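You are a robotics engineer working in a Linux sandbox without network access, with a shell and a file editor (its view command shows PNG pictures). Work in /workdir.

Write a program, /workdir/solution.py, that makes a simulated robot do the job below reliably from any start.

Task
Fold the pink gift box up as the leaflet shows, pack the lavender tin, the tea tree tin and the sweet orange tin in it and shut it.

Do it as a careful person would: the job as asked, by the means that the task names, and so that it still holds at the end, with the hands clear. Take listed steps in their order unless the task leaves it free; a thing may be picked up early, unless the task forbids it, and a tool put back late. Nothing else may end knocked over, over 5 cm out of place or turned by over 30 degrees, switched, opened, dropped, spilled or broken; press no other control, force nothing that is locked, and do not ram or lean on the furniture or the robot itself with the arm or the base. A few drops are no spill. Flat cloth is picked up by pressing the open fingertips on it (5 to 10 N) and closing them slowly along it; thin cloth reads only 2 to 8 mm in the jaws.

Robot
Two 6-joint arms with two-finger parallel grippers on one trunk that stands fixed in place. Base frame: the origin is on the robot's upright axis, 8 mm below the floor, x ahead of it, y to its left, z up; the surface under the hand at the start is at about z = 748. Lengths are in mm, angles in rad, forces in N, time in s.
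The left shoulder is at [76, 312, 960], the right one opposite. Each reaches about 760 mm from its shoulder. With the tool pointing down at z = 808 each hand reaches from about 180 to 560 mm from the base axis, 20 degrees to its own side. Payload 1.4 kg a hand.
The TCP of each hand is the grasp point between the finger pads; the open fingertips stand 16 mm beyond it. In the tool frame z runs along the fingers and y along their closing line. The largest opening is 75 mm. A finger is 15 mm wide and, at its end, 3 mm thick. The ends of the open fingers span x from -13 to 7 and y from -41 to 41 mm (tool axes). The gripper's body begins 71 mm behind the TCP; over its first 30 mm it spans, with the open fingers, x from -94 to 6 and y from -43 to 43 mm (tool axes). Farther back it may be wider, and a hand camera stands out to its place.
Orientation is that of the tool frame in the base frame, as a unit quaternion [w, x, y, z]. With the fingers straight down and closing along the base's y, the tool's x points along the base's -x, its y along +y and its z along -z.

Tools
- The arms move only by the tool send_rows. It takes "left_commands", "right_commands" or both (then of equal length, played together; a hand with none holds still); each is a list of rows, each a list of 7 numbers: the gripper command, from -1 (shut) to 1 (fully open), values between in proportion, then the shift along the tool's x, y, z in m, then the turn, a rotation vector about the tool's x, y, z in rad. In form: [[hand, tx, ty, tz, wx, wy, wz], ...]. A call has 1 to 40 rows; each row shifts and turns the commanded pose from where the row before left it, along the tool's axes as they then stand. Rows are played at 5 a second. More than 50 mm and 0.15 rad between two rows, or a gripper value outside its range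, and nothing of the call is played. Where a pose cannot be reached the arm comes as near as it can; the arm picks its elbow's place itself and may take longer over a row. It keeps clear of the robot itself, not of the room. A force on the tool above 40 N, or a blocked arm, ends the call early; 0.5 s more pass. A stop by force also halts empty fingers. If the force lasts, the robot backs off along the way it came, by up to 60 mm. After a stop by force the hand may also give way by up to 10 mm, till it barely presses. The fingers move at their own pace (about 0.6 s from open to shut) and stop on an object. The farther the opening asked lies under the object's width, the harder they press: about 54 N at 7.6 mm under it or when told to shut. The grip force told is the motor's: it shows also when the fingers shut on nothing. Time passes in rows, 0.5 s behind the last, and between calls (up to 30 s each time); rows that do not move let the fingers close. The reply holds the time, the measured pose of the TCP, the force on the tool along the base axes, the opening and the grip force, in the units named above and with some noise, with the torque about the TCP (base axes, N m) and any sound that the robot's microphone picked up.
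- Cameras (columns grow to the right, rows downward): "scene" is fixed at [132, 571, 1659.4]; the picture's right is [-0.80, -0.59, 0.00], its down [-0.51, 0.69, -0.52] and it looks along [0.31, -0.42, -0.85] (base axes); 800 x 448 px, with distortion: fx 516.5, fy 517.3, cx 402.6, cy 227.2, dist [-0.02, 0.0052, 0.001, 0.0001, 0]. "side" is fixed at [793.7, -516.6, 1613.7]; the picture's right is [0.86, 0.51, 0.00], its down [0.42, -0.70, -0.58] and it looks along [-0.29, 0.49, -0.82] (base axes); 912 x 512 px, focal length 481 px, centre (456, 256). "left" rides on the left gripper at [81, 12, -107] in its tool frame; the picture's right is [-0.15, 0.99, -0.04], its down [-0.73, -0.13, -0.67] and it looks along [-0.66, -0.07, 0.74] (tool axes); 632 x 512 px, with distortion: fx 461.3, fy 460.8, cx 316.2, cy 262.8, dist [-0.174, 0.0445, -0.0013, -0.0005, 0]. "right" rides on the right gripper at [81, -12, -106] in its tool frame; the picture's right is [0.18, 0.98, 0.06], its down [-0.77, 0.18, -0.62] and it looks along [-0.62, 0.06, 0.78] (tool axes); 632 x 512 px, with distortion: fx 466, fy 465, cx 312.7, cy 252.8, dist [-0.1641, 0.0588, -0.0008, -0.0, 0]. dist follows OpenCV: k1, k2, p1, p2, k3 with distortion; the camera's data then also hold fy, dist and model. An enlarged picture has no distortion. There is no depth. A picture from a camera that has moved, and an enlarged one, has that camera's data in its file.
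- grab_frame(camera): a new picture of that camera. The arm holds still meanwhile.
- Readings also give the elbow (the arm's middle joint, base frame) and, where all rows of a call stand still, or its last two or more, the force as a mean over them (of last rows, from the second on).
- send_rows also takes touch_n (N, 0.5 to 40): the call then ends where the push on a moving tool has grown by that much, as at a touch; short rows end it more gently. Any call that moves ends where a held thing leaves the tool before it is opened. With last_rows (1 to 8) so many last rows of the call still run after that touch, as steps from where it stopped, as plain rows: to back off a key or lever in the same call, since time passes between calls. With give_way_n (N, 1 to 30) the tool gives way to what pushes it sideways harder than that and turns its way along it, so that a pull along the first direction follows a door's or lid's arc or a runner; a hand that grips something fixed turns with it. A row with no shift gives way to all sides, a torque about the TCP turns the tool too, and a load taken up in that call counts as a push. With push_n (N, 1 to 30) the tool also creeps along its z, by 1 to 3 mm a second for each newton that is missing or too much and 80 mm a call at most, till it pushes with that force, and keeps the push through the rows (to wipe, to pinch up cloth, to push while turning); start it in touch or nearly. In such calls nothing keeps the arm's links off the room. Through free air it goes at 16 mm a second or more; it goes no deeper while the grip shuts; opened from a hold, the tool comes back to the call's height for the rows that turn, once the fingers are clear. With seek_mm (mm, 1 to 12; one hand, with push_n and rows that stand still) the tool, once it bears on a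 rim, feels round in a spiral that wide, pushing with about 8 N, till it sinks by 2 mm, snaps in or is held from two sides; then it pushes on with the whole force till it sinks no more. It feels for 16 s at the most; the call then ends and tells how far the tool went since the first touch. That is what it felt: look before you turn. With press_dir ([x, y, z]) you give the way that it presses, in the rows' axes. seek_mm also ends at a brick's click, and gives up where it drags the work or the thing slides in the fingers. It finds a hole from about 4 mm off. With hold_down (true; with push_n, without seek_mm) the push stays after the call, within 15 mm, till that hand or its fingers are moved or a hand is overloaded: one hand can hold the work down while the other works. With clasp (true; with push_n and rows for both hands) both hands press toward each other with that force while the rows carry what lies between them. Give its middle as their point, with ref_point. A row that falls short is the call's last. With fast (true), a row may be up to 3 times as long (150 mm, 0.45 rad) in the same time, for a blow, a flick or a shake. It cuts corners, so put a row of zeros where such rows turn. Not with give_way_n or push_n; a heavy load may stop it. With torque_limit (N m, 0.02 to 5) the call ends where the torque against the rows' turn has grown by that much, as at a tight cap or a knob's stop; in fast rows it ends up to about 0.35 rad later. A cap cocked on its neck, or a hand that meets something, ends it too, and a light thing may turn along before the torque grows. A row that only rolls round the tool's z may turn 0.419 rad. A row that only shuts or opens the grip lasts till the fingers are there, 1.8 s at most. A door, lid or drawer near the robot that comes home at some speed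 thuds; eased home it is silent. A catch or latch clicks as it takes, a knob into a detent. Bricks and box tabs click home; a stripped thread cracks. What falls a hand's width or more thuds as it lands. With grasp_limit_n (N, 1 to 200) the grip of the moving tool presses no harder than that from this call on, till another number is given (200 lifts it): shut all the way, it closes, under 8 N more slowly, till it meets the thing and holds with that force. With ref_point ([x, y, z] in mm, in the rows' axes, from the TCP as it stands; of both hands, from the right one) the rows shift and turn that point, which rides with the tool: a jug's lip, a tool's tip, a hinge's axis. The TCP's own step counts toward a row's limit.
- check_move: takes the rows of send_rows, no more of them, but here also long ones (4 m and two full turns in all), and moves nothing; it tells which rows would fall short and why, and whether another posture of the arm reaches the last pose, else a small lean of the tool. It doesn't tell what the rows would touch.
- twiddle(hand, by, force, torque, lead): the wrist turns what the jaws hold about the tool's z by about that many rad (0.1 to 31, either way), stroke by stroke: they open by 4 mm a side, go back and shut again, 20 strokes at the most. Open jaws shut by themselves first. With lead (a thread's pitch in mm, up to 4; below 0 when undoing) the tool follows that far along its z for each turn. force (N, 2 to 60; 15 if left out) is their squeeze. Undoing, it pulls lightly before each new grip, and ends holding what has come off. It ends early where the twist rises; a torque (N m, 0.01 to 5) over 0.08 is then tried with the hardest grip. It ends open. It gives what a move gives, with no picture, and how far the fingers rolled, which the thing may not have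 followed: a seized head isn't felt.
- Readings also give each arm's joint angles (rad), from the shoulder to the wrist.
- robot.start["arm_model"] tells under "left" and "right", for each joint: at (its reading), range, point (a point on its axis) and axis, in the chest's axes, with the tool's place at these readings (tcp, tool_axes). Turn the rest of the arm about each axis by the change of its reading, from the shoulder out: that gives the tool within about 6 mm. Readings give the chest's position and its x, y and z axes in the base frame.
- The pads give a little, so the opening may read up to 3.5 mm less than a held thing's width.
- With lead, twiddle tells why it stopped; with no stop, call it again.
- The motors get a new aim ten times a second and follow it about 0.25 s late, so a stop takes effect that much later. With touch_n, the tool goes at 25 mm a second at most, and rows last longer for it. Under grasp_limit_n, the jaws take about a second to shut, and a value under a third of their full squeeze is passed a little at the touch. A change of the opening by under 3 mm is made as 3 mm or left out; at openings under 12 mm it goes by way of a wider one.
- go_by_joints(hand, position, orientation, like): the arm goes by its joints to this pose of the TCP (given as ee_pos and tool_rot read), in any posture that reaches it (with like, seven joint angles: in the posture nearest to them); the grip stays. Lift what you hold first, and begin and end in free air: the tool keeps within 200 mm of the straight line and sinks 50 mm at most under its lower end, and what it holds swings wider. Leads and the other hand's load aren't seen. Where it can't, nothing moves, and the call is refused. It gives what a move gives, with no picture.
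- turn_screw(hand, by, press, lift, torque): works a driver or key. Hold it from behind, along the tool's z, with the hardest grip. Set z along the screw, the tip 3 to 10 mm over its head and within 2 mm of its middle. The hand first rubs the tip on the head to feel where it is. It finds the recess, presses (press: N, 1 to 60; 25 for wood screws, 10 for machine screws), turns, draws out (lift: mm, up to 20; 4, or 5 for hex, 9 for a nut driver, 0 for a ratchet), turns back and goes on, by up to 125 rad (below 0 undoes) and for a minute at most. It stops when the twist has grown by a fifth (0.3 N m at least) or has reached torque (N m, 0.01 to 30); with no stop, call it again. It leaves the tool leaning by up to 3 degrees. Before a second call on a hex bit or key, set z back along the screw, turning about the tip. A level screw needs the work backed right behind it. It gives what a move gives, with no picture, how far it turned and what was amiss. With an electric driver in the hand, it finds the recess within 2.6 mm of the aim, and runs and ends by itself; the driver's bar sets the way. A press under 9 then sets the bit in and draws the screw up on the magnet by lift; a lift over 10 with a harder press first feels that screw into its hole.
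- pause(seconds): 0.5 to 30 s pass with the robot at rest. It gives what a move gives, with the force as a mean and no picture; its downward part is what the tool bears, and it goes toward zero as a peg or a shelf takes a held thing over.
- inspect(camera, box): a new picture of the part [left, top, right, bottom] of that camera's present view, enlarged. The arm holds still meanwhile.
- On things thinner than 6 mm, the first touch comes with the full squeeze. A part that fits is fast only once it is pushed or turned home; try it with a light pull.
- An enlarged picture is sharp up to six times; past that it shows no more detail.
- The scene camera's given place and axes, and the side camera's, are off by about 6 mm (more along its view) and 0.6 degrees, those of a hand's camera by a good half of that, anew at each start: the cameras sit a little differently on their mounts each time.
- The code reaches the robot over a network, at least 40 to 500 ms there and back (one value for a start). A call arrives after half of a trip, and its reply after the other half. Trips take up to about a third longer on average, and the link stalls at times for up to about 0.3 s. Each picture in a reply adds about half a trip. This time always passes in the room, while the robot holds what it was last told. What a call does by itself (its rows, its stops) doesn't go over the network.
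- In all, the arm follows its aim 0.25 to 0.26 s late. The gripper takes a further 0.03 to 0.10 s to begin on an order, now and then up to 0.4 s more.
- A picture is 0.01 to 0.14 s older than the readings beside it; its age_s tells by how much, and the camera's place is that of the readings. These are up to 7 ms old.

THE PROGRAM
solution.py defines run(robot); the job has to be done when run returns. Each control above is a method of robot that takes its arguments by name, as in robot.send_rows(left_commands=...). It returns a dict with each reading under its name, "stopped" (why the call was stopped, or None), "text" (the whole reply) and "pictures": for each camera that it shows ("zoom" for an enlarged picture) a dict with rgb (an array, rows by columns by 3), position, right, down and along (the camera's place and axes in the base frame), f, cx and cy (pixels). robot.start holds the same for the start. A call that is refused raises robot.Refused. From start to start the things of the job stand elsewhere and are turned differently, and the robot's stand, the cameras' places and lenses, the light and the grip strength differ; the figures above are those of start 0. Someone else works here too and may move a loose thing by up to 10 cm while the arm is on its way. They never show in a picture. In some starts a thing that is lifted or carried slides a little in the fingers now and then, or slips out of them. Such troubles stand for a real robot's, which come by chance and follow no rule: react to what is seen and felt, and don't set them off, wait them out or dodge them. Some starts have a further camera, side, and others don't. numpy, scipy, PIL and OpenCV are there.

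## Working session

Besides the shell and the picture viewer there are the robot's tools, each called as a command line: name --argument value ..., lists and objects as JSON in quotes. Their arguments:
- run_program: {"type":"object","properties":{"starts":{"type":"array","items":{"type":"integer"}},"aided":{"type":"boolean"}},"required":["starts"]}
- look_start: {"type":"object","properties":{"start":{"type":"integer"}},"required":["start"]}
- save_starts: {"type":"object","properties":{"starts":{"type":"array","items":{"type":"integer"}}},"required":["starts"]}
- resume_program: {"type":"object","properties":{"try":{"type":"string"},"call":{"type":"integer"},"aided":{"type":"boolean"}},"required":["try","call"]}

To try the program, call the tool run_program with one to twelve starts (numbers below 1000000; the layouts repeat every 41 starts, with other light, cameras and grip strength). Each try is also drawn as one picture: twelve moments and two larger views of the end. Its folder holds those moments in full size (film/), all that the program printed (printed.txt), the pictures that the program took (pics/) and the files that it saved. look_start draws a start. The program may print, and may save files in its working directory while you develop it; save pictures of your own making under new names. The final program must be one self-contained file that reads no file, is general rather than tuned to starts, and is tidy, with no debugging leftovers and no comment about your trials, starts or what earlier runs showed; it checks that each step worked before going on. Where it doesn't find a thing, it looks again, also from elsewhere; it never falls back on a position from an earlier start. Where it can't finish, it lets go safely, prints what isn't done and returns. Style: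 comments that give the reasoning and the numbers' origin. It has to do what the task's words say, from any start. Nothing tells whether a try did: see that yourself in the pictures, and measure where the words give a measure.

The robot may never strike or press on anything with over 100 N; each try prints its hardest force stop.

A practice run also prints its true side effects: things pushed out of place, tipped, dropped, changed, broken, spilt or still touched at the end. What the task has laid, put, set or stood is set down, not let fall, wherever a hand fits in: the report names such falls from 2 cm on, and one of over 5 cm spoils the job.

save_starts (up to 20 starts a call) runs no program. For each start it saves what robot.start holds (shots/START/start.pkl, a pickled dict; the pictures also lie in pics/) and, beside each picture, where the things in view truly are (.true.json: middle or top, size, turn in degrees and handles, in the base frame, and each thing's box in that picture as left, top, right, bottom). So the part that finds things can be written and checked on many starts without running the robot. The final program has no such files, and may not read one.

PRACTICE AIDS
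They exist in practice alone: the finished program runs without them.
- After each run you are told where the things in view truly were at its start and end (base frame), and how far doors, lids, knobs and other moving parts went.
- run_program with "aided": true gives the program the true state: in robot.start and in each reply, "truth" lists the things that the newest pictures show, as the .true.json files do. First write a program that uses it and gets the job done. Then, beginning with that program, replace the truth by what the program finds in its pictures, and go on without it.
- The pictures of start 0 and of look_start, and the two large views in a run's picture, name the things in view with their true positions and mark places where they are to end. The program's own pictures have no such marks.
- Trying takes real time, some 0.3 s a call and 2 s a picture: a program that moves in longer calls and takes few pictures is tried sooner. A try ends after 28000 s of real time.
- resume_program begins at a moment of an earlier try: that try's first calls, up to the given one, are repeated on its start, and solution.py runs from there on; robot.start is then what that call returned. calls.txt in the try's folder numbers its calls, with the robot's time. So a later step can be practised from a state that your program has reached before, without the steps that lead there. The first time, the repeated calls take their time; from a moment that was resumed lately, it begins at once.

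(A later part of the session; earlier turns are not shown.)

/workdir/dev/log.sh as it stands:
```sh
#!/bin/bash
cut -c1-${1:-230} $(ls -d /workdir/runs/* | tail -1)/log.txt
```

run_program --starts '[8]' --aided true

```text
start 8: the program ran to its end; ended at 151 s after 177 calls; force stops 0; side effects: gift box is still touched; gift box inner is still touched; picture: runs/029_start8/film.png
truly, at the start (base frame, mm): pink gift box middle [405.0, -35.0, 744.0], turned 163.0 degrees; lavender tin middle [367.0, 343.0, 756.0], turned 120.0 degrees; pink gift box inside top [405.0, -37.0, 745.0], turned 163.0 degrees; tea tree tin middle [438.0, 311.0, 756.0], turned 38.0 degrees; sweet orange tin middle [294.0, 413.0, 756.0], turned -165.0 degrees; pink gift box right side middle [290.0, 0.0, 744.0], turned to 0.0 degrees (shut 90.0, open 0.0); pink gift box right front ear middle [316.0, 84.0, 744.0], turned to -0.0 degrees (shut 90.0, open 0.0); pink gift box right back ear middle [265.0, -81.0, 744.0], turned to 0.0 degrees (shut 90.0, open 0.0); tin tray middle [385.0, 348.0, 748.0], turned -132.0 degrees; pink gift box front wall middle [431.0, 47.0, 744.0], turned to -0.0 degrees (shut 90.0, open 0.0); pink gift box wall top middle [439.0, 73.0, 744.0], turned to -0.0 degrees (shut 90.0, open 0.0); pink gift box back wall middle [380.0, -117.0, 744.0], turned to -0.0 degrees (shut 90.0, open 0.0); pink gift box inner wall middle [447.0, 98.0, 744.0], turned to -0.0 degrees (shut 90.0, open 0.0); pink gift box right lid wing middle [251.0, -164.0, 744.0], turned to 0.0 degrees (shut 90.0, open 0.0); pink gift box lid middle [356.0, -194.0, 744.0], turned to -0.0 degrees (shut 90.0, open 0.0); pink gift box left side middle [520.0, -71.0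, 744.0], turned to 0.0 degrees (shut 90.0, open 0.0)
truly, at the end (base frame, mm): pink gift box middle [407.0, -34.0, 744.0], turned 163.0 degrees; lavender tin middle [367.0, 343.0, 756.0], turned 120.0 degrees; pink gift box inside top [406.0, -36.0, 745.0], turned 163.0 degrees; tea tree tin middle [438.0, 311.0, 756.0], turned 38.0 degrees; sweet orange tin middle [294.0, 413.0, 756.0], turned -165.0 degrees; pink gift box inner wall middle [448.0, 99.0, 744.0], turned to 0.1 degrees (shut 90.0, open 0.0); pink gift box back wall middle [382.0, -116.0, 744.0], turned to 0.1 degrees (shut 90.0, open 0.0); pink gift box wall top middle [440.0, 74.0, 744.0], turned to -0.1 degrees (shut 90.0, open 0.0); pink gift box front wall middle [432.0, 48.0, 744.0], turned to 0.0 degrees (shut 90.0, open 0.0); pink gift box lid middle [358.0, -193.0, 744.0], turned to -0.1 degrees (shut 90.0, open 0.0); pink gift box right back ear middle [267.0, -80.0, 744.0], turned to 0.1 degrees (shut 90.0, open 0.0); pink gift box right side middle [291.0, 1.0, 744.0], turned to 0.0 degrees (shut 90.0, open 0.0); pink gift box left back ear middle [497.0, -151.0, 744.0], turned to 0.6 degrees (shut 90.0, open 0.0); pink gift box left side middle [522.0, -70.0, 744.0], turned to 0.0 degrees (shut 90.0, open 0.0); pink gift box left front ear middle [548.0, 14.0, 744.0], turned to 0.1 degrees (shut 90.0, open 0.0); pink gift box right front ear middle [317.0, 85.0, 744.0], turned to 0.0 degrees (shut 90.0, open 0.0)
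truly, parts that move: pink gift box right side turns from 90 (shut) to 0 (open) degrees: 0 at the start, 0 to 0 on the way, 0 at the end; pink gift box right front ear turns from 90 (shut) to 0 (open) degrees: -0 at the start, -0 to -0 on the way, 0 at the end; pink gift box right back ear turns from 90 (shut) to 0 (open) degrees: 0 at the start, 0 to 0.1 on the way, 0.1 at the end; pink gift box front wall turns from 90 (shut) to 0 (open) degrees: -0 at the start, -0 to 13.9 on the way, 0 at the end; pink gift box wall top turns from 90 (shut) to 0 (open) degrees: -0 at the start, -0.4 to 12.4 on the way, -0.1 at the end; pink gift box back wall turns from 90 (shut) to 0 (open) degrees: -0 at the start, -0 to 0.1 on the way, 0.1 at the end; pink gift box inner wall turns from 90 (shut) to 0 (open) degrees: -0 at the start, -0.2 to 11.3 on the way, 0.1 at the end; pink gift box right lid wing turns from 90 (shut) to 0 (open) degrees: 0 at the start, 0 to 0 on the way, 0 at the end
```

```bash
cd /workdir && dev/log.sh | tail -n +9 | sed 's/goal \[[^]]*\]//'
```

```text
34 51s R press [ 3.7 44.9 -3. ]  F [ 0.9  1.8 23.1] box[407, -34, 744] 163 t0 
TRIAL 10 8 0.9
40 58s down [   1.  -173.6   -0.4]  F [ 0.5 -1.6  9.2] box[407, -34, 744] 163 t0 
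42 59s in [   1.7 -164.1   -0. ]  F [ 4.4 -7.8  5.2] box[407, -34, 744] 163 t0 
44 60s in [   1.8 -162.7    0.5]  F [-1.7 -8.4  1.7] box[407, -34, 744] 163 t0 
[ 1.7 -0.2  0.6]
46 61s a0 [   1.5 -162.6    0.6]  F [-2.3 -8.2 -0.2] box[407, -34, 744] 163 t0 
49 63s a4 [   1.3 -163.5    2.2]  F [-1.3 -8.4 -0.5] box[407, -34, 744] 163 t0 
51 65s a8 [   1.3 -163.2    6.4]  F [ 1.  -8.1 -1.5] box[407, -34, 744] 163 t0 front=2 top=2 inner=2
53 66s a12 [   1.2 -162.    14.3]  F [-0.4 -7.6 -1.3] box[407, -34, 744] 163 t0 front=4 top=4 inner=3
56 68s a16 [   1.1 -160.8   20.7]  F [-3.1 -7.6 -0.5] box[407, -34, 744] 163 t0 front=6 top=6 inner=5
58 70s a20 [   1.5 -159.2   25.3]  F [ 4.2 -8.4  1. ] box[407, -34, 744] 163 t0 front=7 top=7 inner=7
60 72s a25 [  -1.2 -111.4   27.4]  F [ 5.1 -2.6  0.6] box[407, -34, 744] 163 t0 
64 75s off box[407, -34, 744] 163 t0 
TRIAL 10 10 0.6
70 79s down [  -0.1 -173.9   -0.5]  F [ 1.6 -0.7  7.5] box[407, -34, 744] 163 t0 
72 80s in [   0.7 -163.9   -0. ]  F [-1.2 -5.8  5.2] box[407, -34, 744] 163 t0 
74 81s in [   0.8 -161.9    0.7]  F [ -3.9 -10.7   5.2] box[407, -34, 744] 163 t0 
[ 1.8 -0.3  0.5]
76 82s a0 [   0.9 -161.8    0.9]  F [ -5.2 -10.7   1.8] box[407, -34, 744] 163 t0 
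79 84s a4 [   0.8 -162.8    2.3]  F [ 1.1 -9.5 -2.1] box[407, -34, 744] 163 t0 
81 85s a8 [   0.8 -161.9    8.6]  F [ -4.1 -10.   -0.5] box[407, -34, 744] 163 t0 front=2 top=2 inner=2
83 87s a12 [   0.5 -161.5   11.8]  F [  3.6 -10.4  -1.1] box[407, -34, 744] 163 t0 front=3 top=4 inner=3
86 88s a16 [   0.4 -160.5   16.4]  F [-0.8 -8.9 -0.1] box[407, -34, 744] 163 t0 front=4 top=5 inner=5
88 90s a20 [   0.5 -159.    22.7]  F [  3.5 -10.7   1. ] box[407, -34, 744] 163 t0 front=6 top=7 inner=7
90 91s a25 [   0.3 -156.5   29. ]  F [  4.1 -11.5   0.8] box[407, -34, 744] 163 t0 front=7 top=10 inner=9
93 93s a30 [  3.5 -99.   33.3]  F [ 3.9 -1.5  0. ] box[407, -34, 744] 163 t0 
97 96s off box[407, -34, 744] 163 t0 
TRIAL 20 8 0.9
103 100s down [   1.5 -171.2   -0.3]  F [0.2 0.4 5.8] box[407, -34, 744] 163 t0 
105 102s in [   0.9 -163.7    0.5]  F [-2.2 -7.   2.3] box[407, -34, 744] 163 t0 
107 103s in [   1.2 -162.5    1. ]  F [-1.6 -8.9  1.5] box[407, -34, 744] 163 t0 
[ 1.2 -0.2  0.4]
109 104s a0 [   1.4 -162.4    1.3]  F [-4.9 -8.5  0.5] box[407, -34, 744] 163 t0 
112 106s a4 [   2.7 -162.9    1. ]  F [ 1.4 -7.8 -1.5] box[407, -34, 744] 163 t0 
114 107s a8 [   2.  -162.9    6.2]  F [-0.2 -7.6 -2.5] box[407, -34, 744] 163 t0 front=2 top=1 inner=1
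116 109s a12 [   1.3 -162.    11.3]  F [ 0.6 -8.4 -1.4] box[407, -34, 744] 163 t0 front=3 top=3 inner=2
119 111s a16 [   1.3 -160.9   18. ]  F [ 1.9 -7.3 -1. ] box[407, -34, 744] 163 t0 front=5 top=5 inner=4
121 112s a20 [   5.8 -119.    25.7]  F [-0.8  0.3 -0.4] box[407, -34, 744] 163 t0 
125 115s off box[407, -34, 744] 163 t0 
TRIAL 10 6.5 0.9
131 119s down [   0.6 -175.4   -0.6]  F [ 3.1 -0.7  5.1] box[407, -34, 744] 163 t0 
133 121s in [   0.6 -163.8   -0.3]  F [ 5.  -5.4  3.5] box[407, -34, 744] 163 t0 
135 122s in [   0.6 -163.    -0. ]  F [ 0.1 -6.7  4.3] box[407, -34, 744] 163 t0 
[ 0.9 -0.1  0.4]
137 123s a0 [   0.3 -163.1    0.2]  F [-2.3 -6.1  3.5] box[407, -34, 744] 163 t0 
140 125s a4 [  -0.  -163.5    1.7]  F [-1.3 -5.2 -2.4] box[407, -34, 744] 163 t0 
142 126s a8 [   0.2 -163.     8.6]  F [ 2.1 -6.5 -0.2] box[407, -34, 744] 163 t0 front=3 top=2 inner=2
144 128s a12 [  -0.  -162.5   14.3]  F [-2.1 -6.  -1.2] box[407, -34, 744] 163 t0 front=4 top=4 inner=3
147 130s a16 [   0.2 -160.6   21.6]  F [ 2.8 -6.4 -0.8] box[407, -34, 744] 163 t0 front=7 top=6 inner=5
149 132s a20 [   0.2 -159.6   25.1]  F [ 4.8 -7.8  1.4] box[407, -34, 744] 163 t0 front=8 top=7 inner=6
151 133s a25 [   0.2 -157.    32. ]  F [ 4.5 -8.1  1.3] box[407, -34, 744] 163 t0 front=10 top=9 inner=8
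154 136s a30 [   0.1 -153.9   38. ]  F [ 7.7 -8.7  0.6] box[407, -34, 744] 163 t0 front=12 top=10 inner=10
156 137s a35 [  -0.2 -150.9   43.8]  F [ 0.  -6.8  1.7] box[407, -34, 744] 163 t0 front=14 top=12 inner=11
159 139s a40 [   0.8 -106.2   41.9]  F [ 8.1 -2.2 -0.1] box[407, -34, 744] 163 t0 
163 142s off box[407, -34, 744] 163 t0 
169 146s drag2 [  -0.9 -151.2    1.6]  F [ 0.6 -2.9 11.6] box[407, -34, 744] 163 t0 
171 147s drag4 [  -0.5 -150.5    1.8]  F [-3.4 -3.9 13.4] box[407, -34, 744] 163 t0 
173 149s drag6 [  -0.4 -149.9    1.8]  F [-0.9 -5.6 13.2] box[407, -34, 744] 163 t0 
175 150s drag8 [  -0.6 -149.2    1.9]  F [-1.8 -7.4 12.3] box[407, -34, 744] 163 t0 
177 151s drag10 [  -0.5 -148.6    1.9]  F [-1.9 -8.8 13.8] box[407, -34, 744] 163 t0 
```

```bash
cd /workdir && ls && wc -l src/*.py dev/*.py
```

```text
__pycache__
dev
pics
runs
shots
solution.py
src
start0
  115 src/10_kin.py
   96 src/20_box.py
  195 src/30_world.py
   86 src/35_edges.py
  151 src/40_arm.py
   48 src/50_plan.py
   47 dev/cal0.py
   28 dev/cal1.py
   59 dev/cal2.py
   13 dev/coll.py
   24 dev/coll2.py
   77 dev/devtools.py
   24 dev/e1.py
   31 dev/e2.py
   45 dev/e3.py
   38 dev/e4.py
   30 dev/e5.py
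   34 dev/e6.py
    4 dev/ed.py
   64 dev/fit0.py
   52 dev/lib0.py
   20 dev/mosaic.py
   10 dev/show.py
   27 dev/tips.py
   27 dev/util.py
 1345 total
```

```bash
cd /workdir && cat src/10_kin.py src/20_box.py src/30_world.py
```

```text
import cv2
import numpy as np

rad = np.radians
X, Y, Z = np.eye(3)


class Failed(Exception):
    """A step did not work out."""


def unit(v):
    v = np.asarray(v, float)
    return v / np.maximum(np.linalg.norm(v, axis=-1, keepdims=True), 1e-9)


def rot(vector):
    """Rotation matrix of a rotation vector."""
    return cv2.Rodrigues(np.asarray(vector, float))[0]


def rotvec(matrix):
    return cv2.Rodrigues(np.ascontiguousarray(matrix, float))[0].ravel()


def about(axis, angle):
    """Rotations about coordinate axis 0, 1 or 2, for an array of angles."""
    angle = np.asarray(angle, float)
    i, j = (axis + 1) % 3, (axis + 2) % 3
    out = np.zeros(angle.shape + (3, 3))
    out[..., axis, axis] = 1
    out[..., i, i] = out[..., j, j] = np.cos(angle)
    out[..., j, i] = np.sin(angle)
    out[..., i, j] = -out[..., j, i]
    return out


def wrap(angle):
    return (angle + np.pi) % (2 * np.pi) - np.pi


# ---------------------------------------------------------------------------
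# Kinematics
# ---------------------------------------------------------------------------

MOVING_JOINTS = [0, 1, 3, 4, 5, 6]      # the third of the seven readings is a fixed joint
TIP = np.array([1.5, 0.0, 16.0])        # middle of the shut fingers' flat end, tool frame


class Chain:
    """Closed-form kinematics of one arm, with lengths from robot.start["arm_model"].

    Joint vectors are (azimuth, shoulder, elbow, wrist pitch, wrist swing, roll), with
    the left arm's mirrored signs undone. Everything works on arrays of them.
    """

    def __init__(self, start, hand):
        model = start["arm_model"][hand]
        at, limits, point, axis = (np.array(model[key], float)[MOVING_JOINTS]
                                   for key in ("at", "range", "point", "axis"))
        mirror = np.sign(axis[0, 2])
        self.sign = np.array([mirror, 1, 1, 1, mirror, mirror])
        self.zero = np.array([0, 0, 0, 0, np.pi / 2, 0])
        self.low, self.high = np.sort((limits.T - self.zero) * self.sign, axis=0)
        self.base = np.r_[point[0, :2], point[1, 2]] + start["chest position"]
        self.shoulder = np.linalg.norm((point[1] - point[0])[:2])
        self.upper, self.fore = np.linalg.norm(np.diff(point[1:4], axis=0), axis=1)
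        fore = point[3] - point[2]
        self.crank = np.arctan2(fore @ np.cross(axis[1], Z), fore[2]) - at[1] - at[2]
        self.low[2] = 0.2 - self.crank      # keep clear of the stretched elbow
        wrist = point[4] + axis[4] * ((point[3] - point[4]) @ axis[4])
        self.wrist = np.linalg.norm(wrist - point[3])
        self.tool = np.array(model["tool_axes"]) @ (model["tcp"] - wrist)

    def from_reading(self, angles):
        return (np.array(angles)[MOVING_JOINTS] - self.zero) * self.sign

    def links(self, q):
        """Shoulder, elbow, wrist pitch joint and wrist centre."""
        azimuth = q[..., :1]
        slope = np.cumsum(q[..., 1:4], axis=-1) + [0, self.crank, 0]
        slope = np.concatenate([np.full_like(azimuth, np.pi / 2), slope], axis=-1)
        length = np.array([self.shoulder, self.upper, self.fore, self.wrist])
        out = np.cumsum(length * np.sin(slope), axis=-1)
        up = np.cumsum(length * np.cos(slope), axis=-1)
        return self.base + np.stack([out * np.cos(azimuth), out * np.sin(azimuth), up], axis=-1)

    def forward(self, q):
        R = (about(2, q[..., 0]) @ about(1, q[..., 1:4].sum(-1))
             @ about(0, q[..., 4]) @ about(2, q[..., 5]))
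        return self.links(q)[..., 3, :] + R @ self.tool, R

    def inverse(self, p, R):
        """Joints for TCP poses, and the room (rad) to the nearest limit; below 0: unreachable."""
        w = p - R @ self.tool - self.base
        azimuth = np.arctan2(w[..., 1], w[..., 0])
        M = about(2, -azimuth) @ R
        pitch = np.arctan2(M[..., 0, 2], M[..., 2, 2]) % (2 * np.pi)
        swing = -np.arcsin(np.clip(M[..., 1, 2], -1, 1))
        roll = np.arctan2(M[..., 1, 0], M[..., 1, 1])
        out = np.hypot(w[..., 0], w[..., 1]) - self.shoulder - self.wrist * np.sin(pitch)
        up = w[..., 2] - self.wrist * np.cos(pitch)
        cos = (out ** 2 + up ** 2 - self.upper ** 2 - self.fore ** 2) / (2 * self.upper * self.fore)
        bend = np.arccos(np.clip(cos, -1, 1))
        shoulder = np.arctan2(out, up) - np.arctan2(self.fore * np.sin(bend),
                                                    self.upper + self.fore * np.cos(bend))
        elbow = bend - self.crank
        q = np.stack([azimuth, shoulder, elbow, pitch - shoulder - elbow, swing, roll], axis=-1)
        return q, np.minimum(q - self.low, self.high - q).min(-1)

    def tip_jacobian(self, q):
        """How the fingertip moves (mm) per rad of each joint: 6 x 3."""
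        p, R = self.forward(q + 1e-5 * np.r_[np.zeros((1, 6)), np.eye(6)])
        tips = p + R @ TIP
        return (tips[1:] - tips[0]) / 1e-5


# ---------------------------------------------------------------------------
# The box. Its frame lies in the middle of the floor panel, half way through the card:
# x along the long side, y towards the lid, z up. Sizes are measured from enlarged pictures
# of the flat blank. Panels that come in pairs end in "+" or "-", the sign of their x.
# ---------------------------------------------------------------------------

SKIN = 1.4              # half the card's thickness
SIDE_X, WALL_Y, EAR_Y = 96.5, 61.6, 58.2
TOP_Y, INNER_Y, LID_Y, FLAP_Y, WING_X = 109.6, 116.4, 109.5, 222.2, 92.2


def mirrored(half):
    return half + [(-x, y) for x, y in half[::-1]]


class Panel:
    """A flat piece of the blank that turns about a crease in its parent."""

    def __init__(self, parent, crease, outward, outline):
        self.parent = parent
        self.outward = np.r_[outward, 0.0]              # from the crease to the free edge
        self.pivot = self.outward * crease
        self.axis = np.cross(self.outward, Z)           # a positive angle folds it up
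        outline = np.array(outline, float)
        if cv2.contourArea(outline.astype(np.float32), True) < 0:
            outline = outline[::-1]
        self.outline = outline                          # counter-clockwise


def blank_panels():
    panels = {
        "floor": Panel(None, 0, (1, 0), mirrored([(SIDE_X, -WALL_Y), (SIDE_X, WALL_Y)])),
        "front": Panel("floor", WALL_Y, (0, -1), mirrored([(98, -WALL_Y), (98, -TOP_Y)])),
        "top": Panel("front", TOP_Y, (0, -1), mirrored([(94, -TOP_Y), (94, -INNER_Y)])),
        "inner": Panel("top", INNER_Y, (0, -1), mirrored(
            [(93.7, -INNER_Y), (91.2, -163), (72, -163), (69, -166), (39, -166), (36, -163)])),
        "back": Panel("floor", WALL_Y, (0, 1), mirrored([(96.9, WALL_Y), (96.9, LID_Y)])),
        "lid": Panel("back", LID_Y, (0, 1), mirrored([(WING_X, LID_Y), (WING_X, FLAP_Y)])),
        "flap": Panel("lid", FLAP_Y, (0, 1), mirrored([(87.6, FLAP_Y), (76, 262.7)])),
    }
    pairs = {
        "side": ("floor", SIDE_X, (1, 0),
                 [(SIDE_X, -EAR_Y), (145, -EAR_Y), (145, EAR_Y), (SIDE_X, EAR_Y)]),
        "front ear": ("side", EAR_Y, (0, -1), [(100.2, -EAR_Y), (143.2, -EAR_Y), (143.2, -98.3),
                                               (133.2, -118.6), (100.2, -118.6)]),
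        "back ear": ("side", EAR_Y, (0, 1), [(100.2, EAR_Y), (143.2, EAR_Y), (143.2, 93.4),
                                             (132.5, 114), (100.2, 114)]),
        "wing": ("lid", WING_X, (1, 0), [(WING_X, 216.8), (132.4, 201), (132.4, 160), (125.1, 145),
                                         (117.4, 132.7), (109.1, 123), (99.1, 117), (WING_X, 116)]),
    }
    for name, (parent, crease, outward, outline) in pairs.items():
        for mark, sign in (("+", 1), ("-", -1)):
            panels[name + mark] = Panel(parent + mark if parent in pairs else parent, crease,
                                        np.multiply(outward, (sign, 1)),
                                        np.multiply(outline, (sign, 1)))
    return panels


PANELS = blank_panels()
NAMES = list(PANELS)
CREASES = NAMES[1:]


def panel_poses(angles):
    """Rotation and shift that take each panel from the flat blank to the folded box."""
    poses = {"floor": (np.eye(3), np.zeros(3))}
    for name in CREASES:
        panel = PANELS[name]
        R, t = poses[panel.parent]
        turn = rot(panel.axis * angles.get(name, 0.0))
        poses[name] = R @ turn, t + R @ (panel.pivot - turn @ panel.pivot)
    return poses


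def cut_edges(step=4.0):
    """Points along the blank's cut edges: place, outward normal and panel number."""
    points, normals, owners = [], [], []
    outlines = [panel.outline.astype(np.float32) for panel in PANELS.values()]
    for number, outline in enumerate(outlines):
        for a, b in zip(outline, np.roll(outline, -1, axis=0)):
            length = np.linalg.norm(b - a)
            along = (b - a) / length
            normal = np.array([along[1], -along[0]])
            beyond = tuple(map(float, (a + b) / 2 + normal))
            if length < 8 or any(cv2.pointPolygonTest(o, beyond, False) >= 0 for o in outlines):
                continue
            for s in np.linspace(2.5, length - 2.5, max(2, int(length / step))):
                points.append(np.r_[a + along * s, 0])
                normals.append(np.r_[normal, 0])
                owners.append(number)
    return np.array(points), np.array(normals), np.array(owners)


EDGE_POINTS, EDGE_NORMALS, EDGE_OWNERS = cut_edges()


# ---------------------------------------------------------------------------
# What is believed about the world: one Kalman filter over the arms' and cameras' errors,
# the box's place and its creases.
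# ---------------------------------------------------------------------------

HANDS = ("left", "right")


class Belief:
    def __init__(self, start):
        self.at, mean, spread = {}, [], []

        def add(key, sigma, value=0.0):
            self.at[key] = np.arange(len(mean), len(mean) + len(sigma))
            mean.extend(np.broadcast_to(value, len(sigma)))
            spread.extend(sigma)

        # The spreads follow the robot's data sheet: the hand is off by 2 to 6 degrees, which
        # the small wrist motors account for, and cameras by 6 mm and 0.6 degrees or half of it.
        for hand in HANDS:
            add((hand, "joints"), rad([0.5, 0.4, 0.4, 2.8, 1.4, 2.5]))
            add((hand, "sag"), [0.004, 0.004], [0.007, 0.004])
            add((hand, "stand"), [11, 3, 2.5, 0.006, 0.007, 0.004], [0, 0, 0, 0, -0.008, 0])
            add((hand, "camera"), [3.5, 3.5, 4.5, 0.006, 0.006, 0.006])
        for camera in ("scene", "side"):
            add((camera, "camera"), [8, 8, 8, 0.011, 0.011, 0.011])
        add("shake", [0.0] * 6)             # what the model leaves open in one picture
        add("box", [0.0] * 4)               # x, y, z, yaw
        add("creases", [0.0] * len(CREASES))
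        self.x = np.array(mean, float)
        self.P = np.diag(np.square(spread))
        self.chains = {hand: Chain(start, hand) for hand in HANDS}

    def reset(self, index, value, sigma):
        self.x[index] = value
        self.P[index, :] = self.P[:, index] = 0
        self.P[index, index] = np.square(sigma)

    def loosen(self, index, sigma):
        self.P[index, index] += np.square(sigma)

    def crease(self, name):
        return self.at["creases"][CREASES.index(name)]

    def angles(self, x=None):
        return dict(zip(CREASES, (self.x if x is None else x)[self.at["creases"]]))

    def box_pose(self, x=None):
        box = (self.x if x is None else x)[self.at["box"]]
        return box[:3], about(2, box[3])

    def joint_error(self, hand, q, x):
        """True less read joint angles: fixed offsets, and the wrist's sag under the hand."""
        pitch = q[..., 1:4].sum(-1)
        error = np.zeros_like(q) + x[self.at[hand, "joints"]]
        error[..., 3:5] += x[self.at[hand, "sag"]] * np.stack(
            [np.sin(pitch) * np.cos(q[..., 4]), np.cos(pitch) * np.sin(q[..., 4])], axis=-1)
        return error

    def stand(self, hand, x):
        """Rotation and shift of the whole arm, turning about the middle of the work area."""
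        stand, middle = x[self.at[hand, "stand"]], np.array([400.0, -100.0, 850.0])
        turn = rot(stand[3:])
        return turn, stand[:3] + middle - turn @ middle

    def tool_pose(self, hand, q, x=None):
        """Where the TCP truly is at these joint readings."""
        x = self.x if x is None else x
        p, R = self.chains[hand].forward(q + self.joint_error(hand, q, x))
        turn, shift = self.stand(hand, x)
        return p @ turn.T + shift, turn @ R

    def joints_for(self, hand, tip, R):
        """Joint readings that truly put the fingertip there, and their room to the limits."""
        turn, shift = self.stand(hand, self.x)
        chain = self.chains[hand]
        q, _ = chain.inverse((tip - R @ TIP - shift) @ turn, turn.T @ R)
        q = q - self.joint_error(hand, q, self.x)
        return q, np.minimum(q - chain.low, chain.high - q).min(-1)

    def jacobian(self, function, x, index):
        base = function(x)
        columns = []
        for i in index:
            moved = x.copy()
            moved[i] += 1e-5
            columns.append((function(moved) - base) / 1e-5)
        return np.array(columns).T

    def update(self, index, J, residual, sigma):
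        """Kalman update with measurements J @ (change of x[index]) = residual."""
        weighted = J / np.square(np.broadcast_to(sigma, len(J)))[:, None]
        information = J.T @ weighted
        gain = self.P[:, index] @ np.linalg.inv(
            np.eye(len(index)) + information @ self.P[np.ix_(index, index)])
        self.x = self.x + gain @ (weighted.T @ residual)
        self.P = self.P - gain @ information @ self.P[index, :]
        self.P = (self.P + self.P.T) / 2

    def arm_index(self, hand):
        return np.concatenate([self.at[hand, part] for part in ("joints", "sag", "stand")])


class View:
    """A picture with its camera, placed by the belief rather than by the readings."""

    def __init__(self, belief, camera, picture, arm=None):
        self.belief, self.camera, self.rgb = belief, camera, picture["rgb"]
        self.focal = np.array([picture["f"], picture.get("fy", picture["f"])])
        self.centre = np.array([picture["cx"], picture["cy"]]) - 0.5    # as array indices
        self.dist = np.array(picture.get("dist", [0] * 5), float)
        self.position = np.array(picture["position"], float)
        self.axes = np.array([picture[key] for key in ("right", "down", "along")], float).T
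        self.index = np.r_[belief.at[camera, "camera"], belief.at["shake"]]
        self.q = None
        if arm is not None:                 # a hand camera is kept in the tool's frame
            self.q = arm.q + arm.slack()
            self.position, self.axes = arm.mount
            self.index = np.r_[self.index, belief.arm_index(camera)]

    def mount(self, x):
        error = x[self.belief.at[self.camera, "camera"]]
        return self.position + error[:3], rot(error[3:]) @ self.axes

    def pose(self, x=None):
        x = self.belief.x if x is None else x
        position, axes = self.mount(x)
        if self.q is not None:
            p, R = self.belief.tool_pose(self.camera, self.q, x)
            position, axes = p + R @ position, R @ axes
        shake = x[self.belief.at["shake"]]
        return position + shake[:3], rot(shake[3:]) @ axes

    def pixels(self, points, pose=None):
        """Pixels of points; those behind or far beside the lens get absurd ones."""
        position, axes = pose or self.pose()
        local = (points - position) @ axes
        u, v = np.moveaxis(np.clip(local[..., :2] / np.maximum(local[..., 2:], 1), -9, 9), -1, 0)
        k1, k2, p1, p2, k3 = self.dist
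        r2 = np.minimum(u * u + v * v, 1.8)
        gain = 1 + r2 * (k1 + r2 * (k2 + r2 * k3))
        return self.centre + self.focal * np.stack(
            [u * gain + 2 * p1 * u * v + p2 * (r2 + 2 * u * u),
             v * gain + p1 * (r2 + 2 * v * v) + 2 * p2 * u * v], axis=-1)

    def inside(self, pixels, border=3):
        size = np.array(self.rgb.shape[1::-1])
        return ((pixels > border) & (pixels < size - 1 - border)).all(-1)


def sample(image, pixels):
    pixels = pixels.astype(np.float32)
    return cv2.remap(image, pixels[..., 0], pixels[..., 1], cv2.INTER_LINEAR,
                     borderMode=cv2.BORDER_REPLICATE)


def pinkness(rgb):
    """Blue and red against green: about 0.3 higher on the card than on wood or grey."""
    log = np.log(rgb + 12.0)
    return log[..., 2] + 0.6 * log[..., 0] - 1.6 * log[..., 1]


def calibrate_mount(view):
    """Correct a hand camera's place by where the open fingers' black tips show in it."""
    tips = np.array([[6.4, -38.5, 15.5], [6.4, 38.5, 15.5]])
    belief = view.belief
    pose = view.mount(belief.x)
    found = []
    for tip in tips:
        guess = view.pixels(tip, pose)
        ahead = unit(guess - view.pixels(tip * [1, 1.03, 0.3], pose))
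        aside, along = np.meshgrid(np.arange(-45, 45, 0.25), np.arange(-55, 45, 0.25))
        grid = guess + along[..., None] * ahead + aside[..., None] * [-ahead[1], ahead[0]]
        _, dark = cv2.threshold(sample(view.rgb, grid).max(2), 0, 1,
                                cv2.THRESH_BINARY_INV + cv2.THRESH_OTSU)
        _, labels = cv2.connectedComponents(dark)
        rows, columns = np.nonzero(labels == np.bincount(labels[0], minlength=2)[1:].argmax() + 1)
        if len(rows) == 0 or not 45 < rows.max() < len(dark) - 8:
            return False
        # A true tip is a wedge; a dark slot or table edge that touches it spoils that shape.
        widths = [np.ptp(columns[rows == rows.max() - 4 * back]) / 4 for back in (2, 10)]
        if not (3 < widths[0] < 14 and 3 < widths[1] - widths[0] < 14):
            return False
        end = rows >= rows.max() - 6
        found.append(grid[rows.max(), int(round(columns[end].mean()))])
    index = belief.at[view.camera, "camera"]
    J = belief.jacobian(lambda x: view.pixels(tips, view.mount(x)).ravel(), belief.x, index)
    residual = (np.array(found) - view.pixels(tips, pose)).ravel()
    expected = J @ belief.P[np.ix_(index, index)] @ J.T + np.eye(4)
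    if residual @ np.linalg.solve(expected, residual) > 25:
        return False
    belief.update(index, J, residual, 0.8)
    return True
```

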